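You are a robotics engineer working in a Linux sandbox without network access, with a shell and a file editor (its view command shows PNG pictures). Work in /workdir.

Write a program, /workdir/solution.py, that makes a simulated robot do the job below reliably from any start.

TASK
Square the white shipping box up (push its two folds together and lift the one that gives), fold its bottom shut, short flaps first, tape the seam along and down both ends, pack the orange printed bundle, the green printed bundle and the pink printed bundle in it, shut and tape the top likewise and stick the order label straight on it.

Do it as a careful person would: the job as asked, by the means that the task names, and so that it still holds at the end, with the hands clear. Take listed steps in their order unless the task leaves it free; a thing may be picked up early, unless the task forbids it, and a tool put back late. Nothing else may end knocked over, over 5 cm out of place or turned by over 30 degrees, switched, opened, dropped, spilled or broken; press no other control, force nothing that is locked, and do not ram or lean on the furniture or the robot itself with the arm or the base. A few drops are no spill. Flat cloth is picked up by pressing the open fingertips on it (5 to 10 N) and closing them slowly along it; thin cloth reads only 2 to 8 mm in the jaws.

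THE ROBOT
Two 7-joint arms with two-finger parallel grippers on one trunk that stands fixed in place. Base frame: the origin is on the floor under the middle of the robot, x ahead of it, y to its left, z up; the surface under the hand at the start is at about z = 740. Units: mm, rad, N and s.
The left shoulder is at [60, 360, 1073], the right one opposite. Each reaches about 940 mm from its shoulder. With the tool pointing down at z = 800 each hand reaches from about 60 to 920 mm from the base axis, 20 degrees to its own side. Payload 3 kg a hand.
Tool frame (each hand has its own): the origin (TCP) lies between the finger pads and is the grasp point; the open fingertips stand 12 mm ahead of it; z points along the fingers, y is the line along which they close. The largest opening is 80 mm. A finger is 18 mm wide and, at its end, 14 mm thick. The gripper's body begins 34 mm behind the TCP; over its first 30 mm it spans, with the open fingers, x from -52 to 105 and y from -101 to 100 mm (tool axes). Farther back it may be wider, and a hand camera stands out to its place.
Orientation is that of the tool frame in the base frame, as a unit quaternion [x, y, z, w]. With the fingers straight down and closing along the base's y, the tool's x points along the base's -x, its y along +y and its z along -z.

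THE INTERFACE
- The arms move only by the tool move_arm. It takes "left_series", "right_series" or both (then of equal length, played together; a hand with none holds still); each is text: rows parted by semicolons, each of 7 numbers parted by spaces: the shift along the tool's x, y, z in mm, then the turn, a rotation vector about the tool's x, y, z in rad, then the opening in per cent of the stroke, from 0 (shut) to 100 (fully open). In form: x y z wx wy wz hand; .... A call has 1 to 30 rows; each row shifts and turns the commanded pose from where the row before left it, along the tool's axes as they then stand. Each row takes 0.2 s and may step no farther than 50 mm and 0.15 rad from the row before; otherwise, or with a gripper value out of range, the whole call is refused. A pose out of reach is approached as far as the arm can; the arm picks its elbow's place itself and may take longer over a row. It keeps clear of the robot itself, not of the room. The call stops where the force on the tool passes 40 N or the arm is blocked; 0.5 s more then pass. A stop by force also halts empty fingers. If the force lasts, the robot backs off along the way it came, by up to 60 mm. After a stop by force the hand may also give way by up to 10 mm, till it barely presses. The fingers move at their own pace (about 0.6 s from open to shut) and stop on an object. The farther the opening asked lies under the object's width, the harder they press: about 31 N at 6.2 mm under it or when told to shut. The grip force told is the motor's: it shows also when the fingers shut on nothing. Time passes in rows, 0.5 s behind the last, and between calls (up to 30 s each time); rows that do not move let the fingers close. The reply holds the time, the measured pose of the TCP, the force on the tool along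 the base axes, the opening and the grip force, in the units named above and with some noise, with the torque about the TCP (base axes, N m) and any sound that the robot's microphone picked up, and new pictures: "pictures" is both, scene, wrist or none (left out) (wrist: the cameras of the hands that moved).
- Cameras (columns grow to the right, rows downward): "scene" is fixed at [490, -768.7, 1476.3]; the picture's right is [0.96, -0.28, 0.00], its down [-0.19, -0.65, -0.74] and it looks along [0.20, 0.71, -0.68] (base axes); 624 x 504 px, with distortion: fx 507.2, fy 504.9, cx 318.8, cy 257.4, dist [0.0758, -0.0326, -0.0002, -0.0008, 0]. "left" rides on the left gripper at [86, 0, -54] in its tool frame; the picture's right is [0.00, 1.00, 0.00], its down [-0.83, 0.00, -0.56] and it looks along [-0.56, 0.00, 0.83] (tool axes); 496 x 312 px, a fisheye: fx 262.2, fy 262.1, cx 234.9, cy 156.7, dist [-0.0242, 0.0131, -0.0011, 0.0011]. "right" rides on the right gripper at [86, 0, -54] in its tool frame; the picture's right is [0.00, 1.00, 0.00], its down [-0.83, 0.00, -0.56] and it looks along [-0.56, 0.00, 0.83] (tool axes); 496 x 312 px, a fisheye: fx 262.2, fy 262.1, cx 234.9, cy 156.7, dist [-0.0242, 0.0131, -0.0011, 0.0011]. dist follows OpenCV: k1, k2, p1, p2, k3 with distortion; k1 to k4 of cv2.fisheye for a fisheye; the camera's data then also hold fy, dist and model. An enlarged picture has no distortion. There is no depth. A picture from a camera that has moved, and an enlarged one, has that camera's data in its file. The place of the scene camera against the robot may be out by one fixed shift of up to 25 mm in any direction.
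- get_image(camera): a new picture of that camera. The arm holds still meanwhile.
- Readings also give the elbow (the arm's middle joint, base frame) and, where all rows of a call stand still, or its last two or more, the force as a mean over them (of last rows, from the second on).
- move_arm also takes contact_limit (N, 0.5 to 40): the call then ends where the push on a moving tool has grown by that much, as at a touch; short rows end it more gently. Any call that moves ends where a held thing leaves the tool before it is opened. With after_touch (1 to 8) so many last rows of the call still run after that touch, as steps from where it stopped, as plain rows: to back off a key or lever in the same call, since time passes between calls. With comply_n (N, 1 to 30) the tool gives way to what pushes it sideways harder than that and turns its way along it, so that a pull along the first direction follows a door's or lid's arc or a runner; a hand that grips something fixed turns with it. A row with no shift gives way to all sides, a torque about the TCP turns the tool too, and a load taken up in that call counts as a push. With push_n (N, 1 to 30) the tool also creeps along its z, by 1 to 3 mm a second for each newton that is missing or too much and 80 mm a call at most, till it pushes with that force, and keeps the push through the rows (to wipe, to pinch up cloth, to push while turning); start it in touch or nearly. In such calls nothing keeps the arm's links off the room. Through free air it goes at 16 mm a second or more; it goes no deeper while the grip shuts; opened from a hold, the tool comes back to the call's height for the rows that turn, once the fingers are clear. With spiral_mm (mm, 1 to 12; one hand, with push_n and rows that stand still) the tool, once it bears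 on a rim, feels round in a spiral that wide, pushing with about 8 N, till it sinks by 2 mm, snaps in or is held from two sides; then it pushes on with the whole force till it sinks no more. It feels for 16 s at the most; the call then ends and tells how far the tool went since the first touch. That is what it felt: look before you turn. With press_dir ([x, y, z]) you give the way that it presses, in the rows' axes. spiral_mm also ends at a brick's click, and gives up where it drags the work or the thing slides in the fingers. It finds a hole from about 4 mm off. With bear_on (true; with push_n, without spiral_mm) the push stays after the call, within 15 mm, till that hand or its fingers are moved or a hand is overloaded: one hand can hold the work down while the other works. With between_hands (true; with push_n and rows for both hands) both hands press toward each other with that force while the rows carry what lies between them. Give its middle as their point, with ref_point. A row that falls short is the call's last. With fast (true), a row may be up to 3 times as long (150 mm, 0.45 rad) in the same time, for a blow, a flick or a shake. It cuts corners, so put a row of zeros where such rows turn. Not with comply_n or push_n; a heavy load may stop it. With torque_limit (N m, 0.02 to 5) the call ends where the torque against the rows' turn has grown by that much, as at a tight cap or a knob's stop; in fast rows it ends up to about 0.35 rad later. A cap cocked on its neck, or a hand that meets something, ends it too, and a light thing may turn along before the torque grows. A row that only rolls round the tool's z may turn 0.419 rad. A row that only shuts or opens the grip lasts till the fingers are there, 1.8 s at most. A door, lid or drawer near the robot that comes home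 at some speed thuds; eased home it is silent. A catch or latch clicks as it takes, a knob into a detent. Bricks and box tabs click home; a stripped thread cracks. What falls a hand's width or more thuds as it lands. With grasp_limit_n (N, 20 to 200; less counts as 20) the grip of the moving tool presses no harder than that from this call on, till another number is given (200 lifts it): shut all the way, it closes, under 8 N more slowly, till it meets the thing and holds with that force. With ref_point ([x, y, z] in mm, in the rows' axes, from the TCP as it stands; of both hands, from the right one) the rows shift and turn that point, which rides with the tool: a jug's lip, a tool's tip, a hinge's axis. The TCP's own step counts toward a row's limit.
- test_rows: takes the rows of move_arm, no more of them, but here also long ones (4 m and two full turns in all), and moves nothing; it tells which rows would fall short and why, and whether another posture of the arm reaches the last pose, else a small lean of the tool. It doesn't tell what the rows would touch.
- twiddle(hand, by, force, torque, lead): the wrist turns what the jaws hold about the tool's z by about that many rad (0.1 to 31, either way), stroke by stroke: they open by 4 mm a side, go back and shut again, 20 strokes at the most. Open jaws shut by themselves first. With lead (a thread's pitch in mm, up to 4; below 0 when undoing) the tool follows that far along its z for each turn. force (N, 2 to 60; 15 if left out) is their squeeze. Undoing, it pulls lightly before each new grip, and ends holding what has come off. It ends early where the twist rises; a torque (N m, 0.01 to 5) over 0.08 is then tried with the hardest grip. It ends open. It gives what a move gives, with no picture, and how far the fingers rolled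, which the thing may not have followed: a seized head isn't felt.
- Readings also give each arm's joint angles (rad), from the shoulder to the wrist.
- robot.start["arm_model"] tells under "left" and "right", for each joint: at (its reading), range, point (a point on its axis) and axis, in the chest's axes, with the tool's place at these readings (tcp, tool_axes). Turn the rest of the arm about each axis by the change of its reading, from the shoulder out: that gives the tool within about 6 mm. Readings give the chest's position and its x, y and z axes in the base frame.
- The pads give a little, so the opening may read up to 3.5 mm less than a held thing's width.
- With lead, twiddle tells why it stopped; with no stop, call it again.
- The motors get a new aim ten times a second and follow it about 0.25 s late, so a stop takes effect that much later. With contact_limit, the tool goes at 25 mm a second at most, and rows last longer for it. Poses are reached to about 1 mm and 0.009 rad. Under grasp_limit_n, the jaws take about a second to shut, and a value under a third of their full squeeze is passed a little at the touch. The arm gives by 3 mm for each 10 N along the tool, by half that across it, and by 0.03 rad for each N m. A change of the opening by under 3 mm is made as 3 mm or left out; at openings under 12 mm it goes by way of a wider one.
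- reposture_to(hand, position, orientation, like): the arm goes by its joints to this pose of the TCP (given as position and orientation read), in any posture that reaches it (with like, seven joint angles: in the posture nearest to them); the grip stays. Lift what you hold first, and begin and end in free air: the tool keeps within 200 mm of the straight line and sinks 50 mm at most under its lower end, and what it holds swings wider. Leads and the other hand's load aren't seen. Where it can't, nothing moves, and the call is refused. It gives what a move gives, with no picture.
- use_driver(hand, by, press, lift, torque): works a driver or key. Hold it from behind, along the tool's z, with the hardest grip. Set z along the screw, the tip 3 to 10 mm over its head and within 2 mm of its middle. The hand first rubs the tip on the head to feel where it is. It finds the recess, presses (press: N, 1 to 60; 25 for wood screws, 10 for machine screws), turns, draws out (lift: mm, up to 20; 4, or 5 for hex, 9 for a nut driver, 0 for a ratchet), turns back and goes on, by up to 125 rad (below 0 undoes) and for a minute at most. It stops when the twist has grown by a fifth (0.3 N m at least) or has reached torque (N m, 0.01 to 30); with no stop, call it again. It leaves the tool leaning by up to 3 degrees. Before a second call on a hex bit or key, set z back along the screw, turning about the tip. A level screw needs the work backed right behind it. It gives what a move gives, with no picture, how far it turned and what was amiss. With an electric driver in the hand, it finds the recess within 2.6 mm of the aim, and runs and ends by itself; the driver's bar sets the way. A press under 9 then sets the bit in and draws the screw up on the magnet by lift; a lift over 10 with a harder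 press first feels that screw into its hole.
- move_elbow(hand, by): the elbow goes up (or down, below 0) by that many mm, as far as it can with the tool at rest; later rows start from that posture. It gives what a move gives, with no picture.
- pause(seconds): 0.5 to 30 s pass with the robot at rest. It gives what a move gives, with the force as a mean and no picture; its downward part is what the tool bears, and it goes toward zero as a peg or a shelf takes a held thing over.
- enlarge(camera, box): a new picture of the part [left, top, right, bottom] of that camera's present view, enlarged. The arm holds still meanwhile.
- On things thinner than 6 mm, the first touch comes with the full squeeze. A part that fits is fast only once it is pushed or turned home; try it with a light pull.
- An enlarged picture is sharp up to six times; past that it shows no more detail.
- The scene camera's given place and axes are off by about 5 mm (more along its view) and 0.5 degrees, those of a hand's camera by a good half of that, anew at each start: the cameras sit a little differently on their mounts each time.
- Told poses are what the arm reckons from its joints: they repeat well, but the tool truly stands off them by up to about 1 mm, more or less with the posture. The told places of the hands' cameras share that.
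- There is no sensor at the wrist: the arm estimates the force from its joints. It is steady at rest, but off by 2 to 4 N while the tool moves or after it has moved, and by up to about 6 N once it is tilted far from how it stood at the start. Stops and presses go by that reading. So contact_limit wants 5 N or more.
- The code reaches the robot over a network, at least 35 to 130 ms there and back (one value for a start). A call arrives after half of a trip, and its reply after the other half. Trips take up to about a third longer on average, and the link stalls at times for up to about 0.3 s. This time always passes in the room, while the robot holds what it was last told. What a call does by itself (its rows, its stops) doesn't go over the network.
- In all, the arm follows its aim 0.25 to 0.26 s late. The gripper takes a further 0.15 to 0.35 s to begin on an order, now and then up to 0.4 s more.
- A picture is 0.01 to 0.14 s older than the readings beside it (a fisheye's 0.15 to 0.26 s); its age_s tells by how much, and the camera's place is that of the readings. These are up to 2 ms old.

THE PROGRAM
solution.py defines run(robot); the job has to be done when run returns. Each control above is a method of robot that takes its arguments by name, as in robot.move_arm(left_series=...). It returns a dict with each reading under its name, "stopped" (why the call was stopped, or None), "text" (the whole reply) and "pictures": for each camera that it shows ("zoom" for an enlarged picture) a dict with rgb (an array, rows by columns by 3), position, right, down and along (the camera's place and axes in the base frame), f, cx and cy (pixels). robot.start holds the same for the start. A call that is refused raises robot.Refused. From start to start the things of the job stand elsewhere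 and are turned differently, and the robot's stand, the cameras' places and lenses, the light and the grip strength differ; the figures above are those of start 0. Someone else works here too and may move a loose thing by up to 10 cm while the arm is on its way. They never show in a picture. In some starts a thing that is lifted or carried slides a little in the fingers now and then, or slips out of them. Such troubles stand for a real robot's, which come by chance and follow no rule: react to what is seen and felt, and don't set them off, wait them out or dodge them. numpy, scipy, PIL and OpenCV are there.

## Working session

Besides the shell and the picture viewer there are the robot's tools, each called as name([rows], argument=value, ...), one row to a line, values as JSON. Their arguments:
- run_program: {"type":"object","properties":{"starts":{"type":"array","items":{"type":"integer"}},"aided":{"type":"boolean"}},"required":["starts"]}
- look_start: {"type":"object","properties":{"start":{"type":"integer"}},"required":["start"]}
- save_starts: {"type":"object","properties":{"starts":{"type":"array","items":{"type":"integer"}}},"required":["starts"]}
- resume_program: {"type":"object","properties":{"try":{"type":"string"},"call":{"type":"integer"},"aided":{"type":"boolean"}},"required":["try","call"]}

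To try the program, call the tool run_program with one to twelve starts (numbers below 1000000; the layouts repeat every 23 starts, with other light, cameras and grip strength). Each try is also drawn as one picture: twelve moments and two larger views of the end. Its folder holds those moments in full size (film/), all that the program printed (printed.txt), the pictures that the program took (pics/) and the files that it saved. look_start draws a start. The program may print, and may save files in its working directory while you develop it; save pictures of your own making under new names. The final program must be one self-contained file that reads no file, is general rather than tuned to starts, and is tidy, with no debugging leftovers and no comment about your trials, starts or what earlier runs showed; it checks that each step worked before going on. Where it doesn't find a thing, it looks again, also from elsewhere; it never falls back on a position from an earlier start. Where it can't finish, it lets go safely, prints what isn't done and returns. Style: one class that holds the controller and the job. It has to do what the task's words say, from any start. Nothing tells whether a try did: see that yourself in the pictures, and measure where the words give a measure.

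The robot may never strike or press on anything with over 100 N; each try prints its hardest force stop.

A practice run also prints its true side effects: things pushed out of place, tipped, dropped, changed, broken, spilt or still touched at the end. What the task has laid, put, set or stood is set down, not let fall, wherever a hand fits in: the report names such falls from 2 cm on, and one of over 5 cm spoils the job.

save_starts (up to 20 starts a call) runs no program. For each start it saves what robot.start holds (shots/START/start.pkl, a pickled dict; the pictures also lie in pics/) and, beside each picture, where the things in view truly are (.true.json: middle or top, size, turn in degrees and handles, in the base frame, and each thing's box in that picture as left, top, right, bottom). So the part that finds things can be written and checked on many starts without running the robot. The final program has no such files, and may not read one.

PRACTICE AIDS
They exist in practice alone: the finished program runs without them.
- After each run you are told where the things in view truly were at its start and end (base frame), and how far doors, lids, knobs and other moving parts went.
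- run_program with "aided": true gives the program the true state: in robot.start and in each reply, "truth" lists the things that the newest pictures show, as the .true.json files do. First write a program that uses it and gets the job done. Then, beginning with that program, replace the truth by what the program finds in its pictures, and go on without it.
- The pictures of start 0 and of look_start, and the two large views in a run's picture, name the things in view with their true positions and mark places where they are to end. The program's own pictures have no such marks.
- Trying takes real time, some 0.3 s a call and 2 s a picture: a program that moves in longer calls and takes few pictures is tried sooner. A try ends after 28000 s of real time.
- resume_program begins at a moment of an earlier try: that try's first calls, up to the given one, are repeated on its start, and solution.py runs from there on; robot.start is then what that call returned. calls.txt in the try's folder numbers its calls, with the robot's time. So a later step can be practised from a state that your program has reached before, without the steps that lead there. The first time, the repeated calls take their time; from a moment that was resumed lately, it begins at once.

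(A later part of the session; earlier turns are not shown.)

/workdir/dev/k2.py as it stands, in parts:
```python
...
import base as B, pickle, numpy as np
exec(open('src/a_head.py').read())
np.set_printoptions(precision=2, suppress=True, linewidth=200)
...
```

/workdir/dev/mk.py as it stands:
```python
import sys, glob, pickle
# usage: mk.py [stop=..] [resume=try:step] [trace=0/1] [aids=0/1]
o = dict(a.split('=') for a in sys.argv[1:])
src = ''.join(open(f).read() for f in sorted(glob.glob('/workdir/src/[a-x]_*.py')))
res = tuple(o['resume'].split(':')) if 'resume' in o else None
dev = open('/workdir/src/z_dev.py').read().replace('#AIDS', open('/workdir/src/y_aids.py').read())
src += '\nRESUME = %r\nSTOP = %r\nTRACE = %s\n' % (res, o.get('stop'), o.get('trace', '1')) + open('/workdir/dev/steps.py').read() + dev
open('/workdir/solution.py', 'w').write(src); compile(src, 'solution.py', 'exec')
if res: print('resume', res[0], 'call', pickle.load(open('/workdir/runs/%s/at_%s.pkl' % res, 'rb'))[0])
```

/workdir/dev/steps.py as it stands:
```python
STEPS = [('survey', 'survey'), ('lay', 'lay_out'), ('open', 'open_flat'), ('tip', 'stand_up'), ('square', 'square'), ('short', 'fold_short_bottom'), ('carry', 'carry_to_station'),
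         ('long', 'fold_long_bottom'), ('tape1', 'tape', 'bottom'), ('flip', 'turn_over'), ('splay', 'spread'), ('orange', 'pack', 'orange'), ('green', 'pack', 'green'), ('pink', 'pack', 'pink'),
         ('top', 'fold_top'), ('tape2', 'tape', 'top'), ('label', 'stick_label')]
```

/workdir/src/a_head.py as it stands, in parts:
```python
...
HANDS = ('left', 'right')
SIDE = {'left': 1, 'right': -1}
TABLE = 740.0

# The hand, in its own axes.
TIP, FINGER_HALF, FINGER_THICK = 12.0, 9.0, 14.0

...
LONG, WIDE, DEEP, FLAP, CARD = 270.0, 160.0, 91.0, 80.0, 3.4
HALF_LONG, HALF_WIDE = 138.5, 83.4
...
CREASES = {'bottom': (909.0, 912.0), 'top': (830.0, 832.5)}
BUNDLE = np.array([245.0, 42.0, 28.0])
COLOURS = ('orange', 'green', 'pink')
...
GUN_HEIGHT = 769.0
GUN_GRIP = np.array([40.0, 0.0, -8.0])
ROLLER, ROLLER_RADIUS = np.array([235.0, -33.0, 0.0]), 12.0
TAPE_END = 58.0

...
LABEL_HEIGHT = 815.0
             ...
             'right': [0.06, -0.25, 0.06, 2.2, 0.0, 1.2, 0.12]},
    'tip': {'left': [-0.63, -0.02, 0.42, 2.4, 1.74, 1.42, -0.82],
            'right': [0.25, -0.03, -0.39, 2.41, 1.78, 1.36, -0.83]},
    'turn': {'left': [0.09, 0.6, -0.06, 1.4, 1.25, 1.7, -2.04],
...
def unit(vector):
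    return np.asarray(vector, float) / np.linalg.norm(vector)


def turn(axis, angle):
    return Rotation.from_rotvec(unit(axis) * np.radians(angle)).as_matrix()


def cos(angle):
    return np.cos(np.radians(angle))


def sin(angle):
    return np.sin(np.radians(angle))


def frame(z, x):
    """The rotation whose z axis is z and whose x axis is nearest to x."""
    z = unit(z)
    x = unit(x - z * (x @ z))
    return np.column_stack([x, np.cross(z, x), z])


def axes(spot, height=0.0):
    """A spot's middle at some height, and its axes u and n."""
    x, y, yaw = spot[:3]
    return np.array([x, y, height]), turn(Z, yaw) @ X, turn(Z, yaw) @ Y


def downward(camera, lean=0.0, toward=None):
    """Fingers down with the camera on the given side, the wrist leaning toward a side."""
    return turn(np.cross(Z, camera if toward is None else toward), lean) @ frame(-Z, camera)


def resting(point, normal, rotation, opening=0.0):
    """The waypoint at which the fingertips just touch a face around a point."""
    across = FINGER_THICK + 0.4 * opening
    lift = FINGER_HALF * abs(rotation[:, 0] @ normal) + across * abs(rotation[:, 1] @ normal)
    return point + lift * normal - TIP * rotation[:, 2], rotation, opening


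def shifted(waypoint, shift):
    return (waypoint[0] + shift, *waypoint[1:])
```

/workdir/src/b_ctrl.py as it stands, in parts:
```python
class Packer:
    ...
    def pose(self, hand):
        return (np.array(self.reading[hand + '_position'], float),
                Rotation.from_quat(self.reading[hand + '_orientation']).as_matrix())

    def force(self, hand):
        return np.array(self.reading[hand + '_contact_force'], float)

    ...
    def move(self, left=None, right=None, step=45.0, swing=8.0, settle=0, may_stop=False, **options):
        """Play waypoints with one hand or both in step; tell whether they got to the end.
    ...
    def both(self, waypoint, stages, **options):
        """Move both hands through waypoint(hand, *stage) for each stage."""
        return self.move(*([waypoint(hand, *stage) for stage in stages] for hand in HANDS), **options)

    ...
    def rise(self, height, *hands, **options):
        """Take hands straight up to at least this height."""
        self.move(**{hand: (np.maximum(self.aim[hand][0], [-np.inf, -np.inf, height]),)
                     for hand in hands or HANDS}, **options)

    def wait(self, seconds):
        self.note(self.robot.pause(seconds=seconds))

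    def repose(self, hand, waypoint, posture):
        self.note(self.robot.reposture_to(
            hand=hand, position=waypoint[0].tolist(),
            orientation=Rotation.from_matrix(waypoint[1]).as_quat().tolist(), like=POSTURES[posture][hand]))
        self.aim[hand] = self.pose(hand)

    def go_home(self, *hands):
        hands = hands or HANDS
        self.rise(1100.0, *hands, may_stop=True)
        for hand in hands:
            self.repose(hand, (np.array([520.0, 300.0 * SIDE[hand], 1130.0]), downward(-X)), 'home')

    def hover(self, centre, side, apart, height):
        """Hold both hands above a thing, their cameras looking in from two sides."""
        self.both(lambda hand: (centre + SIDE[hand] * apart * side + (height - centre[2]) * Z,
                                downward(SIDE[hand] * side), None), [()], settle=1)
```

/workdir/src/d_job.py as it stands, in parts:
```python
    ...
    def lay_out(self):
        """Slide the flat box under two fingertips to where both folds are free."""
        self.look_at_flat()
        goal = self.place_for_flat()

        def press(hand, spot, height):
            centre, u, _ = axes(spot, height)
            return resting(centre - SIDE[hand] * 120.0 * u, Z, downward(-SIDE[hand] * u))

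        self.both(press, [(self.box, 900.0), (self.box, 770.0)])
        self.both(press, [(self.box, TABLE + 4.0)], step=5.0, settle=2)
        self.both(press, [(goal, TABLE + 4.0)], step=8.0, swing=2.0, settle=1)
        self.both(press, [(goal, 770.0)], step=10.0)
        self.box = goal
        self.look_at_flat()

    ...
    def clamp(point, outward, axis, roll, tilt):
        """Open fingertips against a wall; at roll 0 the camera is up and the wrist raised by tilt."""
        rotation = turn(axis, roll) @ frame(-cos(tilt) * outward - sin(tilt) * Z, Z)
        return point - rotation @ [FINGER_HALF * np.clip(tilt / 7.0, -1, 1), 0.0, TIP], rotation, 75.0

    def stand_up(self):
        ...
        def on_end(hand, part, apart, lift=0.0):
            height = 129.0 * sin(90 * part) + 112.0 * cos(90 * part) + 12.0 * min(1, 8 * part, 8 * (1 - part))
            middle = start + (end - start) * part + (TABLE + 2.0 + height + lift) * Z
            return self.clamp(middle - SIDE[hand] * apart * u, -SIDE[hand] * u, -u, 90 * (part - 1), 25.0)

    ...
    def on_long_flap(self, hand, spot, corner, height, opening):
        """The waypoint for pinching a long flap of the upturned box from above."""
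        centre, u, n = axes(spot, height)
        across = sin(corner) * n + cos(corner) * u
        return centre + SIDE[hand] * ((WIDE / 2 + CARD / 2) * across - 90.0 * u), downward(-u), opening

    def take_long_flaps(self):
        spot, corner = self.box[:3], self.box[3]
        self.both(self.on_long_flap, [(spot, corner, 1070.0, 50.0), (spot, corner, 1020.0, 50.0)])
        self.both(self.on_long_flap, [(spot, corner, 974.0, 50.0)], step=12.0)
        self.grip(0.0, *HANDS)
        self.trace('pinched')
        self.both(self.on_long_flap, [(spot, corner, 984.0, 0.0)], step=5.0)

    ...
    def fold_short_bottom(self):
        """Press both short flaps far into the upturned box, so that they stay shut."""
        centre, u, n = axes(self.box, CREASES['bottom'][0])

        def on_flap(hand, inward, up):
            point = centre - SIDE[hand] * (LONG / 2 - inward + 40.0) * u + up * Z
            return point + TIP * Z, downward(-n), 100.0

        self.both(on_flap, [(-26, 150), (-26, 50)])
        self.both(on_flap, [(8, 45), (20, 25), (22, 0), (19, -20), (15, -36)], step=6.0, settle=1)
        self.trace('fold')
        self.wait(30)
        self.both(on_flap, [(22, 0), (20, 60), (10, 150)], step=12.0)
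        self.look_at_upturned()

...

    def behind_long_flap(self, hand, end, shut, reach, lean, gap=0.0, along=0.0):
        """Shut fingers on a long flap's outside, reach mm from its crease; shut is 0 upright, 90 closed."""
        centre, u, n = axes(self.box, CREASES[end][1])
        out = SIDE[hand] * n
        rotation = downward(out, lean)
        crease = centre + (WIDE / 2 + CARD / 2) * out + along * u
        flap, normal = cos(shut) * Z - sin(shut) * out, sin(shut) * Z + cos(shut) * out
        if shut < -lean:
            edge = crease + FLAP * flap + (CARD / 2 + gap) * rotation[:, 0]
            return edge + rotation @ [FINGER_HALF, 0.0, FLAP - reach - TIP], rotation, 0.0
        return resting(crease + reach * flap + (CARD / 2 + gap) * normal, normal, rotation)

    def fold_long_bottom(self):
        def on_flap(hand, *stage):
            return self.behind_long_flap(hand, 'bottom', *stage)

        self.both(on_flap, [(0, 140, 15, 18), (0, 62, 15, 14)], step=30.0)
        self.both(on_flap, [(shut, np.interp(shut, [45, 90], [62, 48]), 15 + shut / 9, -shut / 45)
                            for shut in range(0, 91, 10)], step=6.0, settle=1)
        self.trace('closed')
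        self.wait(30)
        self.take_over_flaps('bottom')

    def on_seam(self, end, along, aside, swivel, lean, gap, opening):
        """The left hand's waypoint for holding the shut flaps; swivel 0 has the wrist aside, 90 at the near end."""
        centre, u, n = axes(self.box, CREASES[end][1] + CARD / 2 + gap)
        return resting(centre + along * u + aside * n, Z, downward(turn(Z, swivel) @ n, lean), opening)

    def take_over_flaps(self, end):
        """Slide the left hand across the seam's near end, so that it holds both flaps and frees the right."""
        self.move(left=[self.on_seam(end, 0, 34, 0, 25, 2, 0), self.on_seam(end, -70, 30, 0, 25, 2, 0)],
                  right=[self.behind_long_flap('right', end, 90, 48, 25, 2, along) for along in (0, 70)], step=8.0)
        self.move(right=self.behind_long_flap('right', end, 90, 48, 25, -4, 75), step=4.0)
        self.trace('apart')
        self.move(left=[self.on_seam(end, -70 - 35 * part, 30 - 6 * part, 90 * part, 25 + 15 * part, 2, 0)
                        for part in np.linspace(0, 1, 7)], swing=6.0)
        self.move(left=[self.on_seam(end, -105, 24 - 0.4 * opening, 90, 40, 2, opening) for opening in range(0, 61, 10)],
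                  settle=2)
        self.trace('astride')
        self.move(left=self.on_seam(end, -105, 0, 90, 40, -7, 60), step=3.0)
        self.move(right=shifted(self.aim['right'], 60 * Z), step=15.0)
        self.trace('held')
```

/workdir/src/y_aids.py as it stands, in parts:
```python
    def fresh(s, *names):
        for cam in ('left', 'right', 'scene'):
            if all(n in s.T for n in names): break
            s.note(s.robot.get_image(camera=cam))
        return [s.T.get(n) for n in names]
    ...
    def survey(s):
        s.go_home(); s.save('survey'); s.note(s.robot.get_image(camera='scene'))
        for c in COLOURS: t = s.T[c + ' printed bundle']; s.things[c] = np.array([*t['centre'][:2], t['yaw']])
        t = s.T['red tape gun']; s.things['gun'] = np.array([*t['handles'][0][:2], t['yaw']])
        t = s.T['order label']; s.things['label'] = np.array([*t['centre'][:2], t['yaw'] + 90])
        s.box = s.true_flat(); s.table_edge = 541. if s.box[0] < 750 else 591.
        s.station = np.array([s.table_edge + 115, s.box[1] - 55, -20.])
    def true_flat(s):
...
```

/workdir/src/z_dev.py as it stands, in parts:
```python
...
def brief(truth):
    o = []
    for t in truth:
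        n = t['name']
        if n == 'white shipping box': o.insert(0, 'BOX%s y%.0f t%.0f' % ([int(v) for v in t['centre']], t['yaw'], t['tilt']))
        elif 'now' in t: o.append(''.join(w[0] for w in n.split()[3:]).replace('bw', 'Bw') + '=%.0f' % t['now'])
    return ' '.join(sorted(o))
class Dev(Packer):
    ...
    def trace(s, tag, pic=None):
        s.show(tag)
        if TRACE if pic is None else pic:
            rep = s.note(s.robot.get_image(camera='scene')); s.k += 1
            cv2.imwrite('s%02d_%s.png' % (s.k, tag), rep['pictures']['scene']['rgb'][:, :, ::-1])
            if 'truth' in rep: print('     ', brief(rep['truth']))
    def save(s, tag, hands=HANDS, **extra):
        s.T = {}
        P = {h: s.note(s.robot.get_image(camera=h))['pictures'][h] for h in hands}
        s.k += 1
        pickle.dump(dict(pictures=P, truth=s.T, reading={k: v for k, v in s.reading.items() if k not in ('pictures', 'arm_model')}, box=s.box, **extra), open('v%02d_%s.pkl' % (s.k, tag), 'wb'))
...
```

```bash
cd /workdir; python3 - <<'E'
import re
p='src/a_head.py'; s=open(p).read()
s=s.replace("""TABLE = 740.0
""","""TABLE = 740.0
SHOULDER = {'left': np.array([60.0, 360.0, 1073.0]), 'right': np.array([60.0, -360.0, 1073.0])}
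WRIST, REACH = 210.0, 790.0
""")
s=s.replace("""    'tip': {'left': [-0.63, -0.02, 0.42, 2.4, 1.74, 1.42, -0.82],
            'right': [0.25, -0.03, -0.39, 2.41, 1.78, 1.36, -0.83]},""","""    'tip': {'left': [-0.18, -0.11, 0.09, 2.36, 1.59, 1.22, -0.17],
            'right': [0.17, -0.11, -0.3, 2.35, 1.54, 1.22, -0.17]},""")
s=s.replace("""GUN_GRIP = np.array([40.0, 0.0, -8.0])
ROLLER, ROLLER_RADIUS = np.array([235.0, -33.0, 0.0]), 12.0
""","""GUN_GRIP = np.array([40.0, 0.0, -8.0])
ROLLER, ROLLER_RADIUS = np.array([240.0, -33.0, 0.0]), 12.0
""") if False else s
s=s.replace("""def shifted(waypoint, shift):
    return (waypoint[0] + shift, *waypoint[1:])
""","""def shifted(waypoint, shift):
    return (waypoint[0] + shift, *waypoint[1:])


def raised(waypoint, height):
    return shifted(waypoint, max(0.0, height - waypoint[0][2]) * Z)


def bearing(vector):
    return np.degrees(np.arctan2(vector[1], vector[0]))


def stretch(hand, waypoint):
    \"\"\"How far the wrist is from the shoulder.\"\"\"
    return np.linalg.norm(waypoint[0] - WRIST * waypoint[1][:, 2] - SHOULDER[hand])


def last_joint(hand, waypoint):
    \"\"\"About where the last joint stands with the fingers down; it runs from -209 to 119.\"\"\"
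    return (bearing(waypoint[0] - SHOULDER[hand]) - bearing(-waypoint[1][:, 0]) + 225.0) % 360.0 - 225.0
""")
open(p,'w').write(s)
p='src/b_ctrl.py'; s=open(p).read()
s=s.replace("""        self.move(**{hand: (np.maximum(self.aim[hand][0], [-np.inf, -np.inf, height]),)
                     for hand in hands or HANDS}, **options)
""","""        self.move(**{hand: raised(self.aim[hand], height) for hand in hands or HANDS}, **options)

    def travel(self, height, left=None, right=None, **options):
        \"\"\"Bring hands over their waypoints at this height or more, each wrist turning the way it can.\"\"\"
        ways = {}
        for hand, goal in zip(HANDS, (left, right)):
            if goal is not None:
                start, goal = raised(self.aim[hand], height), raised(goal, height)
                middle = (start[0] + goal[0]) / 2
                heading = bearing(middle - SHOULDER[hand]) - (last_joint(hand, start) + last_joint(hand, goal)) / 2
                ways[hand] = [start, (middle, downward(turn(Z, heading) @ -X)), goal]
        self.move(**ways, **options)
""")
s=s.replace("""        self.both(lambda hand: (centre + SIDE[hand] * apart * side + (height - centre[2]) * Z,
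                                downward(SIDE[hand] * side), None), [()], settle=1)
""","""        self.travel(height, *((centre + SIDE[hand] * apart * side, downward(SIDE[hand] * side)) for hand in HANDS),
                    settle=1)

    def peer(self, hand, centre, height, **options):
        \"\"\"Hold one hand where its camera has a thing on the table in full view.\"\"\"
        outward = unit((centre - SHOULDER[hand]) * [1, 1, 0])
        view = raised((centre - 50.0 * X, downward(-X)), height)
        view = shifted(view, -1.1 * max(0.0, stretch(hand, view) - REACH) * outward)
        self.travel(height, **{hand: view}, settle=1, **options)
""")
open(p,'w').write(s)
p='src/d_job.py'; s=open(p).read()
s=s.replace("-u, 90 * (part - 1), 25.0)","-u, 90 * part - 60, 25.0)")
s=s.replace("""        self.both(press, [(self.box, 900.0), (self.box, 770.0)])
""","""        self.travel(900.0, *(press(hand, self.box, 770.0) for hand in HANDS))
        self.both(press, [(self.box, 770.0)])
""")
s=s.replace("""        self.both(self.on_long_flap, [(spot, corner, 1070.0, 50.0), (spot, corner, 1020.0, 50.0)])
""","""        self.travel(1070.0, *(self.on_long_flap(hand, spot, corner, 1020.0, 50.0) for hand in HANDS))
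        self.both(self.on_long_flap, [(spot, corner, 1020.0, 50.0)])
""")
s=s.replace("""        self.both(on_flap, [(-26, 150), (-26, 50)])
""","""        self.travel(1070.0, *(on_flap(hand, -26, 50) for hand in HANDS))
        self.both(on_flap, [(-26, 50)])
""")
s=s.replace("""        self.both(on_flap, [(0, 140, 15, 18), (0, 62, 15, 14)], step=30.0)
""","""        self.travel(1070.0, *(on_flap(hand, 0, 62, 15, 18) for hand in HANDS))
        self.both(on_flap, [(0, 62, 15, 14)], step=30.0)
""")
s=s.replace("""        self.trace('held')
""","""        self.trace('held')

    def fold_top(self):
        \"\"\"Fold the short flaps in; the right hand keeps them down till a long flap lies over them.\"\"\"
        self.look_at_upright()
        centre, u, n = axes(self.box, CREASES['top'][0])

        def on_short(hand, inward, up):
            point = centre - SIDE[hand] * (LONG / 2 - inward + FINGER_HALF) * u + up * Z
            for lean in range(0, 26, 2):
                waypoint = resting(point, Z, downward(-u, lean))
                if stretch(hand, waypoint) < REACH:
                    break
            return waypoint

        def on_long(hand, *stage):
            return self.behind_long_flap(hand, 'top', *stage)

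        def over_shorts(height):
            return centre - 25.0 * n + (height - centre[2] + TIP) * Z, downward(-n), 0.0

        self.travel(0.0, *(raised(on_short(hand, -26, 130), 970.0) for hand in HANDS))
        self.both(on_short, [(-26, 50)])
        self.both(on_short, [(8, 45), (20, 25), (22, 0), (21, -21)], step=6.0, settle=1)
        self.trace('shorts')
        self.wait(30)
        self.both(on_short, [(22, 0), (20, 60), (10, 120)], step=12.0)
        self.travel(950.0, left=on_long('left', -79, 66, 25, 20), right=over_shorts(900.0))
        self.move(right=over_shorts(830.0))
        self.move(right=over_shorts(778.0), step=5.0, settle=1, contact_limit=15, may_stop=True)
        self.trace('clamp')
        raising = [(shut, 66, 25, -1) for shut in range(-79, 1, 10)]
        self.move(left=on_long('left', -79, 66, 25, 15), step=20.0)
        self.move(left=[on_long('left', *stage) for stage in raising]
                  + [on_long('left', shut, 62, 25 + shut / 2, -1) for shut in range(10, 41, 10)], step=6.0, settle=1)
        self.trace('p40')
        self.move(right=[over_shorts(900.0), shifted(over_shorts(960.0), -100.0 * n)], step=15.0)
        self.move(left=[on_long('left', shut, 78 - 0.4 * shut, 57 - 0.3 * shut, -2) for shut in range(50, 91, 10)],
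                  step=6.0, settle=1)
        self.trace('p90')
        self.move(right=[shifted(on_long('right', -79, 66, 25, 20), 100.0 * Z), on_long('right', -79, 66, 25, 15)], step=20.0)
        self.move(right=[on_long('right', *stage) for stage in raising]
                  + [on_long('right', shut, np.interp(shut, [40, 90], [62, 48]), 25, -2) for shut in range(10, 91, 10)],
                  step=6.0, settle=1)
        self.trace('q90')
        self.wait(30)
        self.take_over_flaps('top')

    # ------------------------------------------------------------ taping

    def on_gun(self, lift, opening=None):
        centre, u, _ = axes(self.things['gun'], GUN_HEIGHT + lift)
        return centre + turn(Z, bearing(u)) @ GUN_GRIP, downward(-u), opening

    def gun_route(self):
        \"\"\"The way from the lying gun to where it hangs head down by the box; the jaws stay level.\"\"\"
        centre, u, n = axes(self.box, 1160.0)
        start, end = self.on_gun(300.0), centre + 147.0 * u - 96.0 * n
        route = [self.on_gun(20.0), start]
        for part, yawed, pitch in (0.3, 0.35, 0), (0.6, 0.7, 0), (0.8, 0.9, 15), (1, 1, 35), (1, 1, 90):
            yaw = (1 - yawed) * self.things['gun'][2] + yawed * (self.box[2] - 90.0)
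            route.append((start[0] + (end - start[0]) * part, turn(Z, yaw) @ downward(-X) @ turn(Y, pitch)))
        return route

    def fetch_gun(self):
        self.look_at_gun()
        self.travel(900.0, right=self.on_gun(0.0, 70.0))
        self.move(right=self.on_gun(50.0))
        self.move(right=self.on_gun(0.0), step=10.0, settle=1)
        self.grip(0.0, 'right')
        self.held = downward(-X).T @ (ROLLER - GUN_GRIP), np.eye(3)
        self.move(right=self.gun_route(), step=15.0, swing=5.0)

    def return_gun(self):
        self.move(right=self.gun_route()[::-1], step=15.0, swing=5.0)
        self.move(right=self.on_gun(0.0), step=4.0, settle=1, may_stop=True)
        self.grip(70.0, 'right')
        self.held = None
        self.rise(900.0, 'right', step=25.0)

    def with_gun(self, end, along, up, lean=0.0):
        \"\"\"The waypoint that puts the roller's axis over the seam; lean tips the handle toward the robot.\"\"\"
        centre, u, n = axes(self.box, CREASES[end][1] + CARD / 2)
        rotation = turn(np.cross(Z, -u), lean) @ frame(n, Z) @ self.held[1].T
        return centre + along * u + up * Z - rotation @ self.held[0], rotation

    def press_on_wall(self, end, along, up, lean, give):
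        \"\"\"Bring the roller against an end wall until the arm gives so far; return where the roller stands.\"\"\"
        centre, u, _ = axes(self.box)
        outward = np.sign(along)
        for _ in range(7):
            self.move(right=self.with_gun(end, along, up, lean), step=3.0, settle=2)
            place, rotation = self.pose('right')
            stands = (place + rotation @ self.held[0] - centre) @ u
            if (stands - along) * outward > give - 1.0:
                return stands
            along = stands - outward * give
        raise RuntimeError('the tape gun does not meet the box')

    def start_tape(self, end, give):
        \"\"\"Stick the tape low on the far end and roll it over the edge; return the roller's height on top.\"\"\"
        face = HALF_LONG + ROLLER_RADIUS
        self.move(right=[self.with_gun(end, face + 35, 30), self.with_gun(end, face + 20, -TAPE_END)], step=15.0, swing=5.0)
        self.move(right=self.with_gun(end, face + 6, -TAPE_END), step=5.0)
        stands = self.press_on_wall(end, face, -TAPE_END, 0, give)
        print('   far wall', stands - face)
        self.box[:2] += (stands + 1.5 - face) * axes(self.box)[1][:2]
        self.trace('wall')
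        self.move(right=self.with_gun(end, face - give - 1.5, -12), step=5.0)
        self.move(right=[self.with_gun(end, HALF_LONG + np.interp(up, [0, 60], [7, 11]) * cos(up),
                                       -3 + np.interp(up, [0, 90], [10, 16]) * sin(up)) for up in range(0, 91, 15)]
                  + [self.with_gun(end, HALF_LONG - 12, 15)], step=3.0, settle=2)
        free, height = self.force('right')[2], 15.0
        while self.force('right')[2] - free < 5.0:
            height -= 1.2
            if height < 0.0:
                raise RuntimeError('the roller does not come down on the box')
            self.move(right=self.with_gun(end, HALF_LONG - 12, height), settle=2)
        print('   top', height, self.force('right')[2] - free)
        return height

    def tape(self, end):
        \"\"\"Run one strip up the far end, along the seam and down the near end, and cut it.\"\"\"
        self.fetch_gun()
        self.look_at_held_gun(end)
        for give in 8.0, 12.0, 16.0:
            self.heard = ''
            height = self.start_tape(end, give)
            self.move(right=self.with_gun(end, 60, height), step=8.0)
            if 'rip' in self.heard:
                break
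            self.move(right=self.with_gun(end, 60, 30), step=8.0)
        else:
            raise RuntimeError('the tape does not stick')
        self.move(right=self.with_gun(end, 0, height), step=8.0)
        self.trace('middle')
        self.hold_taped_part(end)
        self.move(right=[self.with_gun(end, along, height, lean)
                         for along, lean in ((-40, 10), (-80, 25), (-120, 40), (-HALF_LONG, 50))], step=8.0)
        self.trace('edge')
        self.move(right=[self.with_gun(end, -HALF_LONG - 13 * sin(over), height - 14 + 13 * cos(over), 55)
                         for over in range(15, 91, 15)] + [self.with_gun(end, -HALF_LONG - 13.5, height - 22, 55)], step=3.0)
        stands = self.press_on_wall(end, -HALF_LONG - 10, height - 22, 55, 5.0)
        print('   near wall', stands + HALF_LONG + ROLLER_RADIUS)
        low = height - 10 - TAPE_END
        self.move(right=self.with_gun(end, stands + 5, low, 55), step=5.0, settle=1)
        self.trace('down')
        self.heard = ''
        for lean in range(45, 24, -5):
            blade = max(ROLLER_RADIUS, 26 * cos(lean) - 11 * sin(lean))
            self.move(right=self.with_gun(end, stands + 3.5 + ROLLER_RADIUS - blade, low, lean), step=5.0, swing=2.0, settle=1)
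            if 'snap' in self.heard:
                break
        else:
            raise RuntimeError('the tape is not cut')
        print('   cut at', lean)
        self.move(right=self.with_gun(end, stands - 50, low, lean), step=5.0)
        self.leave_box_top()
        self.move(right=[self.with_gun(end, stands - 50, 60, lean), self.with_gun(end, -100, 70, 15)], step=15.0, swing=5.0)
        self.return_gun()

    def hold_taped_part(self, end):
        \"\"\"Take the left hand out of the gun's way and hold the box behind the roller.\"\"\"
        _, u, n = axes(self.box)
        beside = self.on_seam(end, 60, 58, 0, 35, 30, 40)
        self.move(left=[shifted(self.aim['left'], 30 * Z - 30 * u), shifted(self.aim['left'], 90 * Z - 70 * u + 200 * n),
                        shifted(beside, 120 * n + 50 * Z), beside])
        self.move(left=self.on_seam(end, 60, 58, 0, 35, -4, 40), step=6.0, settle=1)
        self.trace('rehold')

    def leave_box_top(self):
        n = axes(self.box)[2]
        self.move(left=[shifted(self.aim['left'], 30 * Z), shifted(self.aim['left'], 100 * Z + 150 * n)], step=25.0)
        self.go_home('left')

    # ------------------------------------------------------------ packing

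    def turn_over(self):
        \"\"\"Take the box between both hands and roll it onto its taped bottom.\"\"\"
        self.look_at_shut('bottom')
        centre, u, n = axes(self.box)

        def on_wall(hand, height, apart, part, back=0.0):
            point = centre + height * Z + SIDE[hand] * apart * n - back * X
            return self.clamp(point, SIDE[hand] * n, n, 180 * (part - 1), 58 * part - 22)

        for hand in HANDS:
            self.rise(1100.0, hand)
            self.repose(hand, on_wall(hand, 1130.0, 200.0, 0, 70.0), 'turn')
        self.both(on_wall, [(970.0, 140.0, 0), (853.0, 100.0, 0)], step=30.0)
        self.both(on_wall, [(853.0, HALF_WIDE - 6, 0)], step=4.0, settle=2)
        self.trace('squeezed')
        self.both(on_wall, [(935.0, HALF_WIDE - 6, 0)], step=10.0)
        self.both(on_wall, [(935.0, HALF_WIDE - 6, part) for part in np.linspace(0, 1, 33)])
        self.both(on_wall, [(808.0, HALF_WIDE - 6, 1)], step=10.0, settle=1)
        self.both(on_wall, [(800.0, HALF_WIDE - 6, 1)], step=3.0, settle=2)
        self.trace('over')
        self.both(on_wall, [(800.0, 100.0, 1)], step=4.0)
        self.both(on_wall, [(950.0, 200.0, 1)])
        self.go_home()

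    def spread(self):
        \"\"\"Bend the long top flaps outward, to give the hand room.\"\"\"
        self.look_at_upright()
        centre, u, n = axes(self.box, CREASES['top'][1])

        def on_flap(hand, outward, up, lean=0.0):
            rotation = downward(SIDE[hand] * n, lean)
            return centre + SIDE[hand] * (WIDE / 2 + CARD / 2 + outward) * n + up * Z - TIP * rotation[:, 2], rotation, 0.0

        self.travel(970.0, *(on_flap(hand, -22, 120, 15) for hand in HANDS))
        self.both(on_flap, [(-22, 58, 15)], step=20.0)
        self.both(on_flap, [(-5, 58, 12), (15, 52, 8), (30, 38, 4), (38, 18), (36, 0), (32, -18), (27, -32)],
                  step=6.0, settle=3)
        self.trace('spread')
        self.both(on_flap, [(36, 0), (38, 70), (60, 130)], step=10.0)

    def grasp_for(self, spot):
        \"\"\"Choose a hand, an end of the bundle and a lean; return them with the grip and the bundle's pose in it.\"\"\"
        choices = []
        for hand in HANDS:
            for flip in 0.0, 180.0:
                centre, far, across = axes([*spot[:2], spot[2] + flip], TABLE + BUNDLE[2] / 2)
                for pitch, roll, off_centre in (7, 0, 65), (14, 0, 75), (10, 8, 70), (10, -8, 70), (14, 15, 75), (14, -15, 75):
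                    level = downward(far, pitch, -far)
                    tip = centre - off_centre * far + (BUNDLE[2] / 2 - 9.0) * Z
                    rotation = turn(far, roll) @ level
                    grip = tip - TIP * rotation[:, 2], rotation
                    held = level.T @ (centre - tip) + TIP * Z, level.T @ frame(Z, far)
                    joint = last_joint(hand, grip)
                    cost = (pitch + abs(roll) + 10 * (hand == 'right') + 5 * max(0.0, stretch(hand, grip) - REACH)
                            + 5 * max(0.0, joint - 105.0, -200.0 - joint) + stretch(hand, grip) / 100)
                    choices.append((cost, hand, grip, held))
        return min(choices, key=lambda choice: choice[0])[1:]

    def pick_bundle(self, colour):
        self.look_at_bundle(colour)
        hand, grip, held = self.grasp_for(self.things[colour])
        self.travel(960.0, **{hand: (*grip, 70.0)})
        self.move(**{hand: shifted(grip, 25.0 * Z)})
        self.move(**{hand: grip}, step=8.0, settle=1)
        self.grip(0.0, hand)
        self.held = held
        self.trace('gripped')
        self.move(**{hand: shifted(grip, 30.0 * Z)}, step=8.0)
        self.rise(990.0, hand, step=20.0)
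        return hand

    def with_bundle(self, aside, height, roll):
        \"\"\"The waypoint that has the held bundle's middle over the box, its far end a little down.\"\"\"
        centre, u, n = axes(self.box, height)
        rotation = turn(u, roll) @ turn(n, 7.0) @ frame(Z, u) @ self.held[1].T
        return centre + aside * n - rotation @ self.held[0], rotation

    def pack(self, colour):
        \"\"\"Lay a bundle in the box; the second one also nudges the first against the wall.\"\"\"
        enter, leave, roll = {'orange': (40, 40, 8), 'green': (-8, 10, 0), 'pink': (-40, -40, -8)}[colour]
        hand = self.pick_bundle(colour)
        self.travel(990.0, **{hand: self.with_bundle(enter, 960.0, roll)}, step=20.0, swing=5.0, settle=1)
        self.look_at_held_bundle(hand, colour)
        self.move(**{hand: [self.with_bundle(enter, 950.0, roll), self.with_bundle(enter, 815.0, roll)]}, step=12.0)
        self.move(**{hand: self.with_bundle(enter, 775.0, roll)}, step=4.0, contact_limit=5, may_stop=True)
        self.move(**{hand: shifted(self.aim[hand], (leave - enter) * axes(self.box)[2])}, step=3.0, settle=1)
        self.trace('low')
        self.grip(60.0, hand)
        self.held = None
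        self.rise(990.0, hand, step=20.0)
        self.trace('out')

    # ------------------------------------------------------------ labelling

    @staticmethod
    def with_label(point, forward, pitch, opening):
        \"\"\"Fingers pointing forward and down by pitch, closing from above and below.\"\"\"
        return point, frame(cos(pitch) * forward - sin(pitch) * Z, np.cross(Z, forward)), opening

    def peel_label(self):
        self.look_at_feeder()
        centre, forward, _ = axes(self.things['label'], LABEL_HEIGHT)
        bar = centre - 36.0 * forward

        def at_bar(back, up, pitch, opening):
            return self.with_label(bar + up * Z - back * (cos(32) * forward - sin(32) * Z), forward, pitch, opening)

        self.travel(950.0, right=at_bar(130, 80, 90, 50.0))
        self.move(right=[at_bar(98, 22, 32, 50.0), at_bar(48, 2, 32, 50.0)], step=25.0, swing=5.0)
        self.move(right=at_bar(18, 2, 32, 50.0), step=4.0, settle=1)
        self.grip(0.0, 'right')
        self.move(right=at_bar(22, 20, 32, 0.0), step=3.0)
        self.move(right=at_bar(18, 122, 32, 0.0), step=5.0)
        self.move(right=at_bar(70, 190, 45, 0.0), step=15.0, swing=5.0)
        self.trace('peeled')

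    def stick_label(self):
        \"\"\"Lay the label along one flap from its far edge, let go, and rub it down.\"\"\"
        self.look_at_shut('top')
        self.go_home('left')
        self.peel_label()
        centre, u, n = axes(self.box, CREASES['top'][1] + CARD / 2)
        centre = centre - 40.0 * n

        def over_box(along, up, pitch, opening=0.0):
            return self.with_label(centre + along * u + up * Z, u, pitch, opening)

        self.move(right=[over_box(-15, 180, 45), over_box(-7, 120, 45)], step=15.0, swing=4.0, settle=3)
        self.look_at_held_label()
        self.move(right=over_box(-7, 86, 45), step=3.0, settle=2)
        self.move(right=[over_box(57 - 105.5 * cos(angle), 105.5 * sin(angle), pitch)
                         for angle, pitch in ((45, 46), (35, 50), (25, 56), (18, 62))], step=4.0, settle=2)
        self.trace('laid')
        self.grip(25.0, 'right')
        self.move(right=[over_box(-60, 33, 70, 25.0), over_box(-80, 38, 80, 25.0)], step=3.0)
        self.move(right=over_box(-90, 100, 90, 0.0), step=8.0)
        self.trace('let go')
        rub = [resting(centre + along * u + up * Z, Z, downward(n), 0.0)
               for along, up in ((40, 40), (40, -3), (-45, -3), (-45, 40))]
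        self.move(right=rub[0])
        self.move(right=rub[1:], step=5.0)
        self.trace('rubbed')
        self.look_at_label()
        self.go_home()
""")
open(p,'w').write(s)
E
cat >> src/y_aids.py <<'E'
    def true_box(s):
        t, = s.fresh('white shipping box inside'); print('    inside', t)
        yaw = (t['yaw'] + 20 + 90) % 180 - 90 - 20
        return np.array([*t['top'][:2], yaw, 90.])
    def look_at_shut(s, end):
        c, u, n = axes(s.box); s.hover(c, n, 160., 1080. if end == 'bottom' else 1010.); s.save('shut_' + end); s.box = s.true_box(); print('   shut', s.box, brief(s.T.values()))
    def look_at_upright(s):
        c, u, n = axes(s.box); s.hover(c, n, 160., 1060.); s.save('upright'); s.box = s.true_box(); print('   upright', s.box, brief(s.T.values()))
    def look_at_gun(s):
        s.peer('right', axes(s.things['gun'])[0] + 90 * X, 1020.); s.save('gun', ['right'])
        t, = s.fresh('red tape gun'); s.things['gun'] = np.array([*t['handles'][0][:2], t['yaw']]); print('   gun', s.things['gun'])
    def gun_in_hand(s):
        t = s.T.get('red tape gun')
        if t:
            p, R = s.pose('right'); print('   gun in tool', R.T @ (np.array(t['handles'][0]) - p), R.T @ (np.array(t['centre']) - p))
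    def look_at_held_gun(s, end):
        s.move(right=s.with_gun(end, 150, 45), step=15., swing=5., settle=1); s.save('heldgun', ['left']); s.gun_in_hand()
    def look_at_bundle(s, colour):
        c = axes(s.things[colour])[0]; hand = 'left' if c[1] > 0 else 'right'
        s.peer(hand, c, 1000.); s.save('bundle_' + colour, [hand])
        t, = s.fresh(colour + ' printed bundle'); s.things[colour] = np.array([*t['centre'][:2], t['yaw']]); print('   ', colour, s.things[colour])
    def look_at_held_bundle(s, hand, colour):
        s.save('held_' + colour, held=s.held); p, R = s.pose(hand)
        t, = s.fresh(colour + ' printed bundle'); print('   in hand', R.T @ (np.array(t['centre']) - p), s.held[0], t['tilt'])
        s.box = s.true_box()
    def look_at_feeder(s):
        s.peer('right', axes(s.things['label'])[0], 1020.); s.save('feeder', ['right'])
        t, = s.fresh('order label'); s.things['label'] = np.array([*t['centre'][:2], t['yaw'] + 90]); print('   label', s.things['label'])
    def look_at_held_label(s):
        s.save('heldlabel'); print('    ', s.T.get('order label'))
    def look_at_label(s):
        s.look_at_shut('top'); print('    ', s.T.get('order label'))
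E
python3 - <<'E'
p='/workdir/src/y_aids.py'; s=open(p).read()
s=s.replace("s.station = np.array([s.table_edge + 115, s.box[1] - 55, -20.])","s.station = np.array([s.table_edge + 115, (s.things['gun'][1] + 243 + min(s.things[c][1] for c in COLOURS if s.things[c][1] > s.box[1] + 100) - 272) / 2, -20.]); print('   station', s.station)")
open(p,'w').write(s)
E
python3 dev/mk.py stop=flip
```

```text
(no output)
```

run_program(starts=[0], aided=true)

```text
start 0: the program ran to its end; ended at 339 s after 125 calls; force stops 0; side effects: order box back bottom is still touched; tape gun is still touched; picture: runs/050_start0/film.png
truly, at the start (base frame, mm): white shipping box middle [703.0, 70.0, 742.0], turned -90.0 degrees; orange printed bundle middle [728.0, 265.0, 754.0], turned 1.0 degrees; white shipping box inside top [663.0, 70.0, 823.0], turned -90.0 degrees; green printed bundle middle [734.0, 340.0, 754.0], turned -1.0 degrees; pink printed bundle middle [692.0, 502.0, 754.0], turned 147.0 degrees; order label middle [773.0, -465.0, 815.0], turned -90.0 degrees; white shipping box right bottom flap middle [621.0, -145.0, 745.0], turned to -0.0 degrees (shut 90.0, open 0.0); white shipping box right wall middle [703.0, -145.0, 745.0], turned to 2.0 degrees (shut 90.0, open 0.0); red tape gun middle [742.0, -326.0, 769.0], turned 2.0 degrees; white shipping box back bottom flap middle [617.0, -90.0, 751.0], turned to 0.0 degrees (shut 90.0, open 0.0); white shipping box back wall middle [703.0, -90.0, 751.0], turned to 178.0 degrees (shut 90.0, open 0.0); white shipping box right top flap middle [785.0, -145.0, 745.0], turned to -0.0 degrees (shut 90.0, open 0.0); white shipping box back top flap middle [789.0, -90.0, 751.0], turned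 to 0.0 degrees (shut 90.0, open 0.0); white shipping box left bottom flap middle [621.0, 125.0, 748.0], turned to 0.0 degrees (shut 90.0, open 0.0); label feeder middle [799.0, -465.0, 777.0], turned -90.0 degrees; white shipping box left wall middle [703.0, 125.0, 748.0], turned to 2.0 degrees (shut 90.0, open 0.0)
truly, at the end (base frame, mm): white shipping box middle [646.0, -171.0, 866.0], turned 7.0 degrees; orange printed bundle middle [728.0, 265.0, 754.0], turned 1.0 degrees; green printed bundle middle [734.0, 340.0, 754.0], turned -1.0 degrees; pink printed bundle middle [692.0, 502.0, 754.0], turned 147.0 degrees; order label middle [773.0, -465.0, 815.0], turned -90.0 degrees; red tape gun middle [828.0, -110.0, 994.0], turned 41.0 degrees; white shipping box left bottom flap middle [544.0, -102.0, 907.0], turned to 91.9 degrees (shut 90.0, open 0.0); white shipping box back bottom flap middle [638.0, -48.0, 912.0], turned to 90.3 degrees (shut 90.0, open 0.0); white shipping box back wall middle [633.0, -7.0, 866.0], turned to 92.4 degrees (shut 90.0, open 0.0); white shipping box left wall middle [504.0, -105.0, 866.0], turned to 87.6 degrees (shut 90.0, open 0.0); white shipping box front bottom flap middle [642.0, -139.0, 937.0], turned to 52.3 degrees (shut 90.0, open 0.0); white shipping box right bottom flap middle [735.0, -76.0, 906.0], turned to 92.5 degrees (shut 90.0, open 0.0); white shipping box back top flap middle [633.0, -7.0, 780.0], turned to -0.7 degrees (shut 90.0, open 0.0); white shipping box left top flap middle [504.0, -105.0, 784.0], turned to 0.0 degrees (shut 90.0, open 0.0); white shipping box right wall middle [775.0, -72.0, 866.0], turned to 87.6 degrees (shut 90.0, open 0.0); white shipping box front top flap middle [646.0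, -170.0, 780.0], turned to 1.0 degrees (shut 90.0, open 0.0)
truly, parts that move: white shipping box right bottom flap turns from 90 (shut) to 0 (open) degrees: -0 at the start, -0 to 152.2 on the way, 92.5 at the end; white shipping box right wall turns from 90 (shut) to 0 (open) degrees: 2 at the start, 2 to 131.9 on the way, 87.6 at the end; white shipping box back bottom flap turns from 90 (shut) to 0 (open) degrees: 0 at the start, -0.5 to 90.4 on the way, 90.3 at the end; white shipping box back wall turns from 90 (shut) to 0 (open) degrees: 178 at the start, 48.1 to 178 on the way, 92.4 at the end; white shipping box right top flap turns from 90 (shut) to 0 (open) degrees: -0 at the start, -0 to -0 on the way, -0 at the end; white shipping box back top flap turns from 90 (shut) to 0 (open) degrees: 0 at the start, -0.7 to 0.6 on the way, -0.7 at the end; white shipping box left bottom flap turns from 90 (shut) to 0 (open) degrees: 0 at the start, 0 to 151.2 on the way, 91.9 at the end; white shipping box left wall turns from 90 (shut) to 0 (open) degrees: 2 at the start, 2 to 131.9 on the way, 87.6 at the end
 t90 Bw=48 bbf=-0 btf=0 fbf=0 lbf=0 ltf=0 lw=132 rbf=-0 rtf=-0 rw=132
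back #62 t=165 L[738 84 985] f[-1.3 1.1 -0.6] w3 R[574 -96 985] f[ 0.9 -0.6 -2. ] w3
      BOX[574, -6, 876] y-90 t90 Bw=91 bbf=-0 btf=0 fbf=0 lbf=0 ltf=0 lw=89 rbf=-0 rtf=-0 rw=89
   upturned [656.   -6.4 -90.   89. ] BOX[574, -6, 866] y-90 t90 Bw=91 bbf=-0 fbf=0 ftf=1 lbf=0 ltf=0 lw=89 rbf=-0 rtf=-0 rw=89
== short call 69 {'left': (1.05, 'j2', 55), 'right': (0.02, 'j7', 64)}
fold #72 t=185 L[656 150 888] f[ 0.5 -2.6 4.7] w80 R[ 655 -164 887] f[-0.3 2.4 3.1] w80
      BOX[575, -6, 866] y-90 t90 Bw=91 bbf=-0 fbf=0 ftf=1 lbf=151 ltf=0 lw=89 rbf=152 rtf=-0 rw=89
   upturned [656.   -7.4 -89.   89. ] BOX[575, -7, 866] y-89 t90 Bw=91 bbf=-0 btf=0 fbf=0 lbf=92 ltf=0 lw=89 rbf=93 rtf=-0 rw=89
== carry call 78 {'left': (1.13, 'j4', 71), 'right': (1.12, 'j4', 71)}
pinched #82 t=234 L[737 81 975] f[-1.1 0. 1.2] w3 R[576 -96 975] f[ 0.8 -1.2 0. ] w3
      BOX[574, -7, 866] y-89 t90 Bw=92 bbf=-0 btf=0 fbf=-0 lbf=92 ltf=0 lw=88 rbf=93 rtf=-0 rw=88
   upturned [656.1 -55.  -20.   89.9] BOX[629, -132, 866] y-20 t90 Bw=90 bbf=0 btf=0 fbf=0 ftf=1 lbf=92 lw=90 rbf=93 rtf=-0 rw=90
== long call 91 {'left': (1.03, 'j4', 89), 'right': (0.04, 'j7', 79)}
closed #94 t=256 L[670 -24 932] f[-2.4 -3.4 7.9] w0 R[644 -88 932] f[1.2 4.8 7.6] w0
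      BOX[630, -131, 866] y-20 t90 Bw=90 bbf=86 btf=0 fbf=85 ftf=1 lbf=92 ltf=0 lw=90 rbf=93 rw=90
apart #98 t=290 L[605 0 936] f[4.1 0.2 3.7] w0 R[ 712 -116 929] f[-6.3 1.8 7.3] w0
      BOX[653, -139, 866] y-9 t90 Bw=88 bbf=78 btf=1 fbf=88 ftf=1 lbf=92 lw=92 rbf=93 rtf=-0 rw=92
astride #101 t=297 L[551 -18 935] f[0. 6.2 2.6] w48 R[ 714 -119 929] f[-2.1 -3.1 6. ] w0
      BOX[664, -161, 866] y10 t90 Bw=89 bbf=78 btf=-0 fbf=89 ftf=1 lbf=92 ltf=0 lw=91 rbf=93
held #104 t=300 L[552 -19 929] f[1.1 3. 7.3] w48 R[ 714 -117 985] f[ 0.1 0.5 -2.1] w0
      BOX[664, -159, 867] y12 t90 Bw=91 bbf=90 btf=-1 fbf=52 ftf=2 lbf=92 ltf=0 lw=89 rbf=93 rtf=-0
== tape1 call 105 {'left': (0.39, 'j6', 103), 'right': (0.91, 'j4', 93)}
   gun [ 649. -347.    2.]
   gun in tool [37.3 -0.3 -7.9] [-55.6  17.   -7.1]
FAILED the tape gun does not meet the box [('tape', 561), ('start_tape', 538), ('press_on_wall', 531)]
failed #124 t=338 L[550 -20 928] f[-4.5 1.5 7.6] w49 R[ 809 -102 1049] f[ 1.8 -1.1 -8.7] w23
      BOX[646, -171, 866] y7 t90 Bw=92 bbf=90 btf=-1 fbf=52 ftf=1 lbf=92 ltf=0 lw=88 rtf=-0
[[1.337, 0.454, -0.483, 2.206, 1.164, -0.173, -0.595], [0.077, 0.679, 0.086, 1.531, 1.848, 1.148, 0.845]]
```

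```bash
cd /workdir; python3 - <<'E'
p='src/d_job.py'; s=open(p).read()
s=s.replace("- 90.0 * u), downward(-u), opening","- 90.0 * u), downward(-SIDE[hand] * u), opening")
s=s.replace("def behind_long_flap(self, hand, end, shut, reach, lean, gap=0.0, along=0.0):","def behind_long_flap(self, hand, end, shut, reach, lean, gap=0.0):")
s=s.replace("* out + along * u\n","* out + 30.0 * u\n")
a=s.index("    def take_over_flaps"); b=s.index("    def fold_top")
s=s[:a]+'''    def take_over_flaps(self, end):
        """Set the left hand astride the seam's near end, so that it holds both flaps and frees the right."""
        def astride(shut, gap=0.0):
            return self.on_seam(end, -105, 58 * (1 - sin(shut)), 90, 40, 58 * cos(shut) + gap, 60)

        self.move(right=self.behind_long_flap('right', end, 90, 48, 25, -6), step=3.0)
        self.move(left=[self.behind_long_flap('left', end, shut, 50, 25, 3) for shut in (75, 60, 45, 30, 15)]
                  + [self.behind_long_flap('left', end, 10, 110, 25, 20)], step=10.0)
        self.trace('let up')
        self.move(left=[shifted(astride(0, 60), 60 * axes(self.box)[2]), astride(0, 40), astride(10)], step=25.0)
        self.move(left=[astride(shut) for shut in range(20, 81, 10)] + [astride(90, -7)], step=5.0, settle=1)
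        self.trace('astride')
        self.move(right=shifted(self.aim['right'], 60 * Z), step=15.0)
        self.trace('held')

'''+s[b:]
open(p,'w').write(s)
E
python3 dev/mk.py stop=flip resume=050_start0:long
```

```text
resume 050_start0 call 91
```

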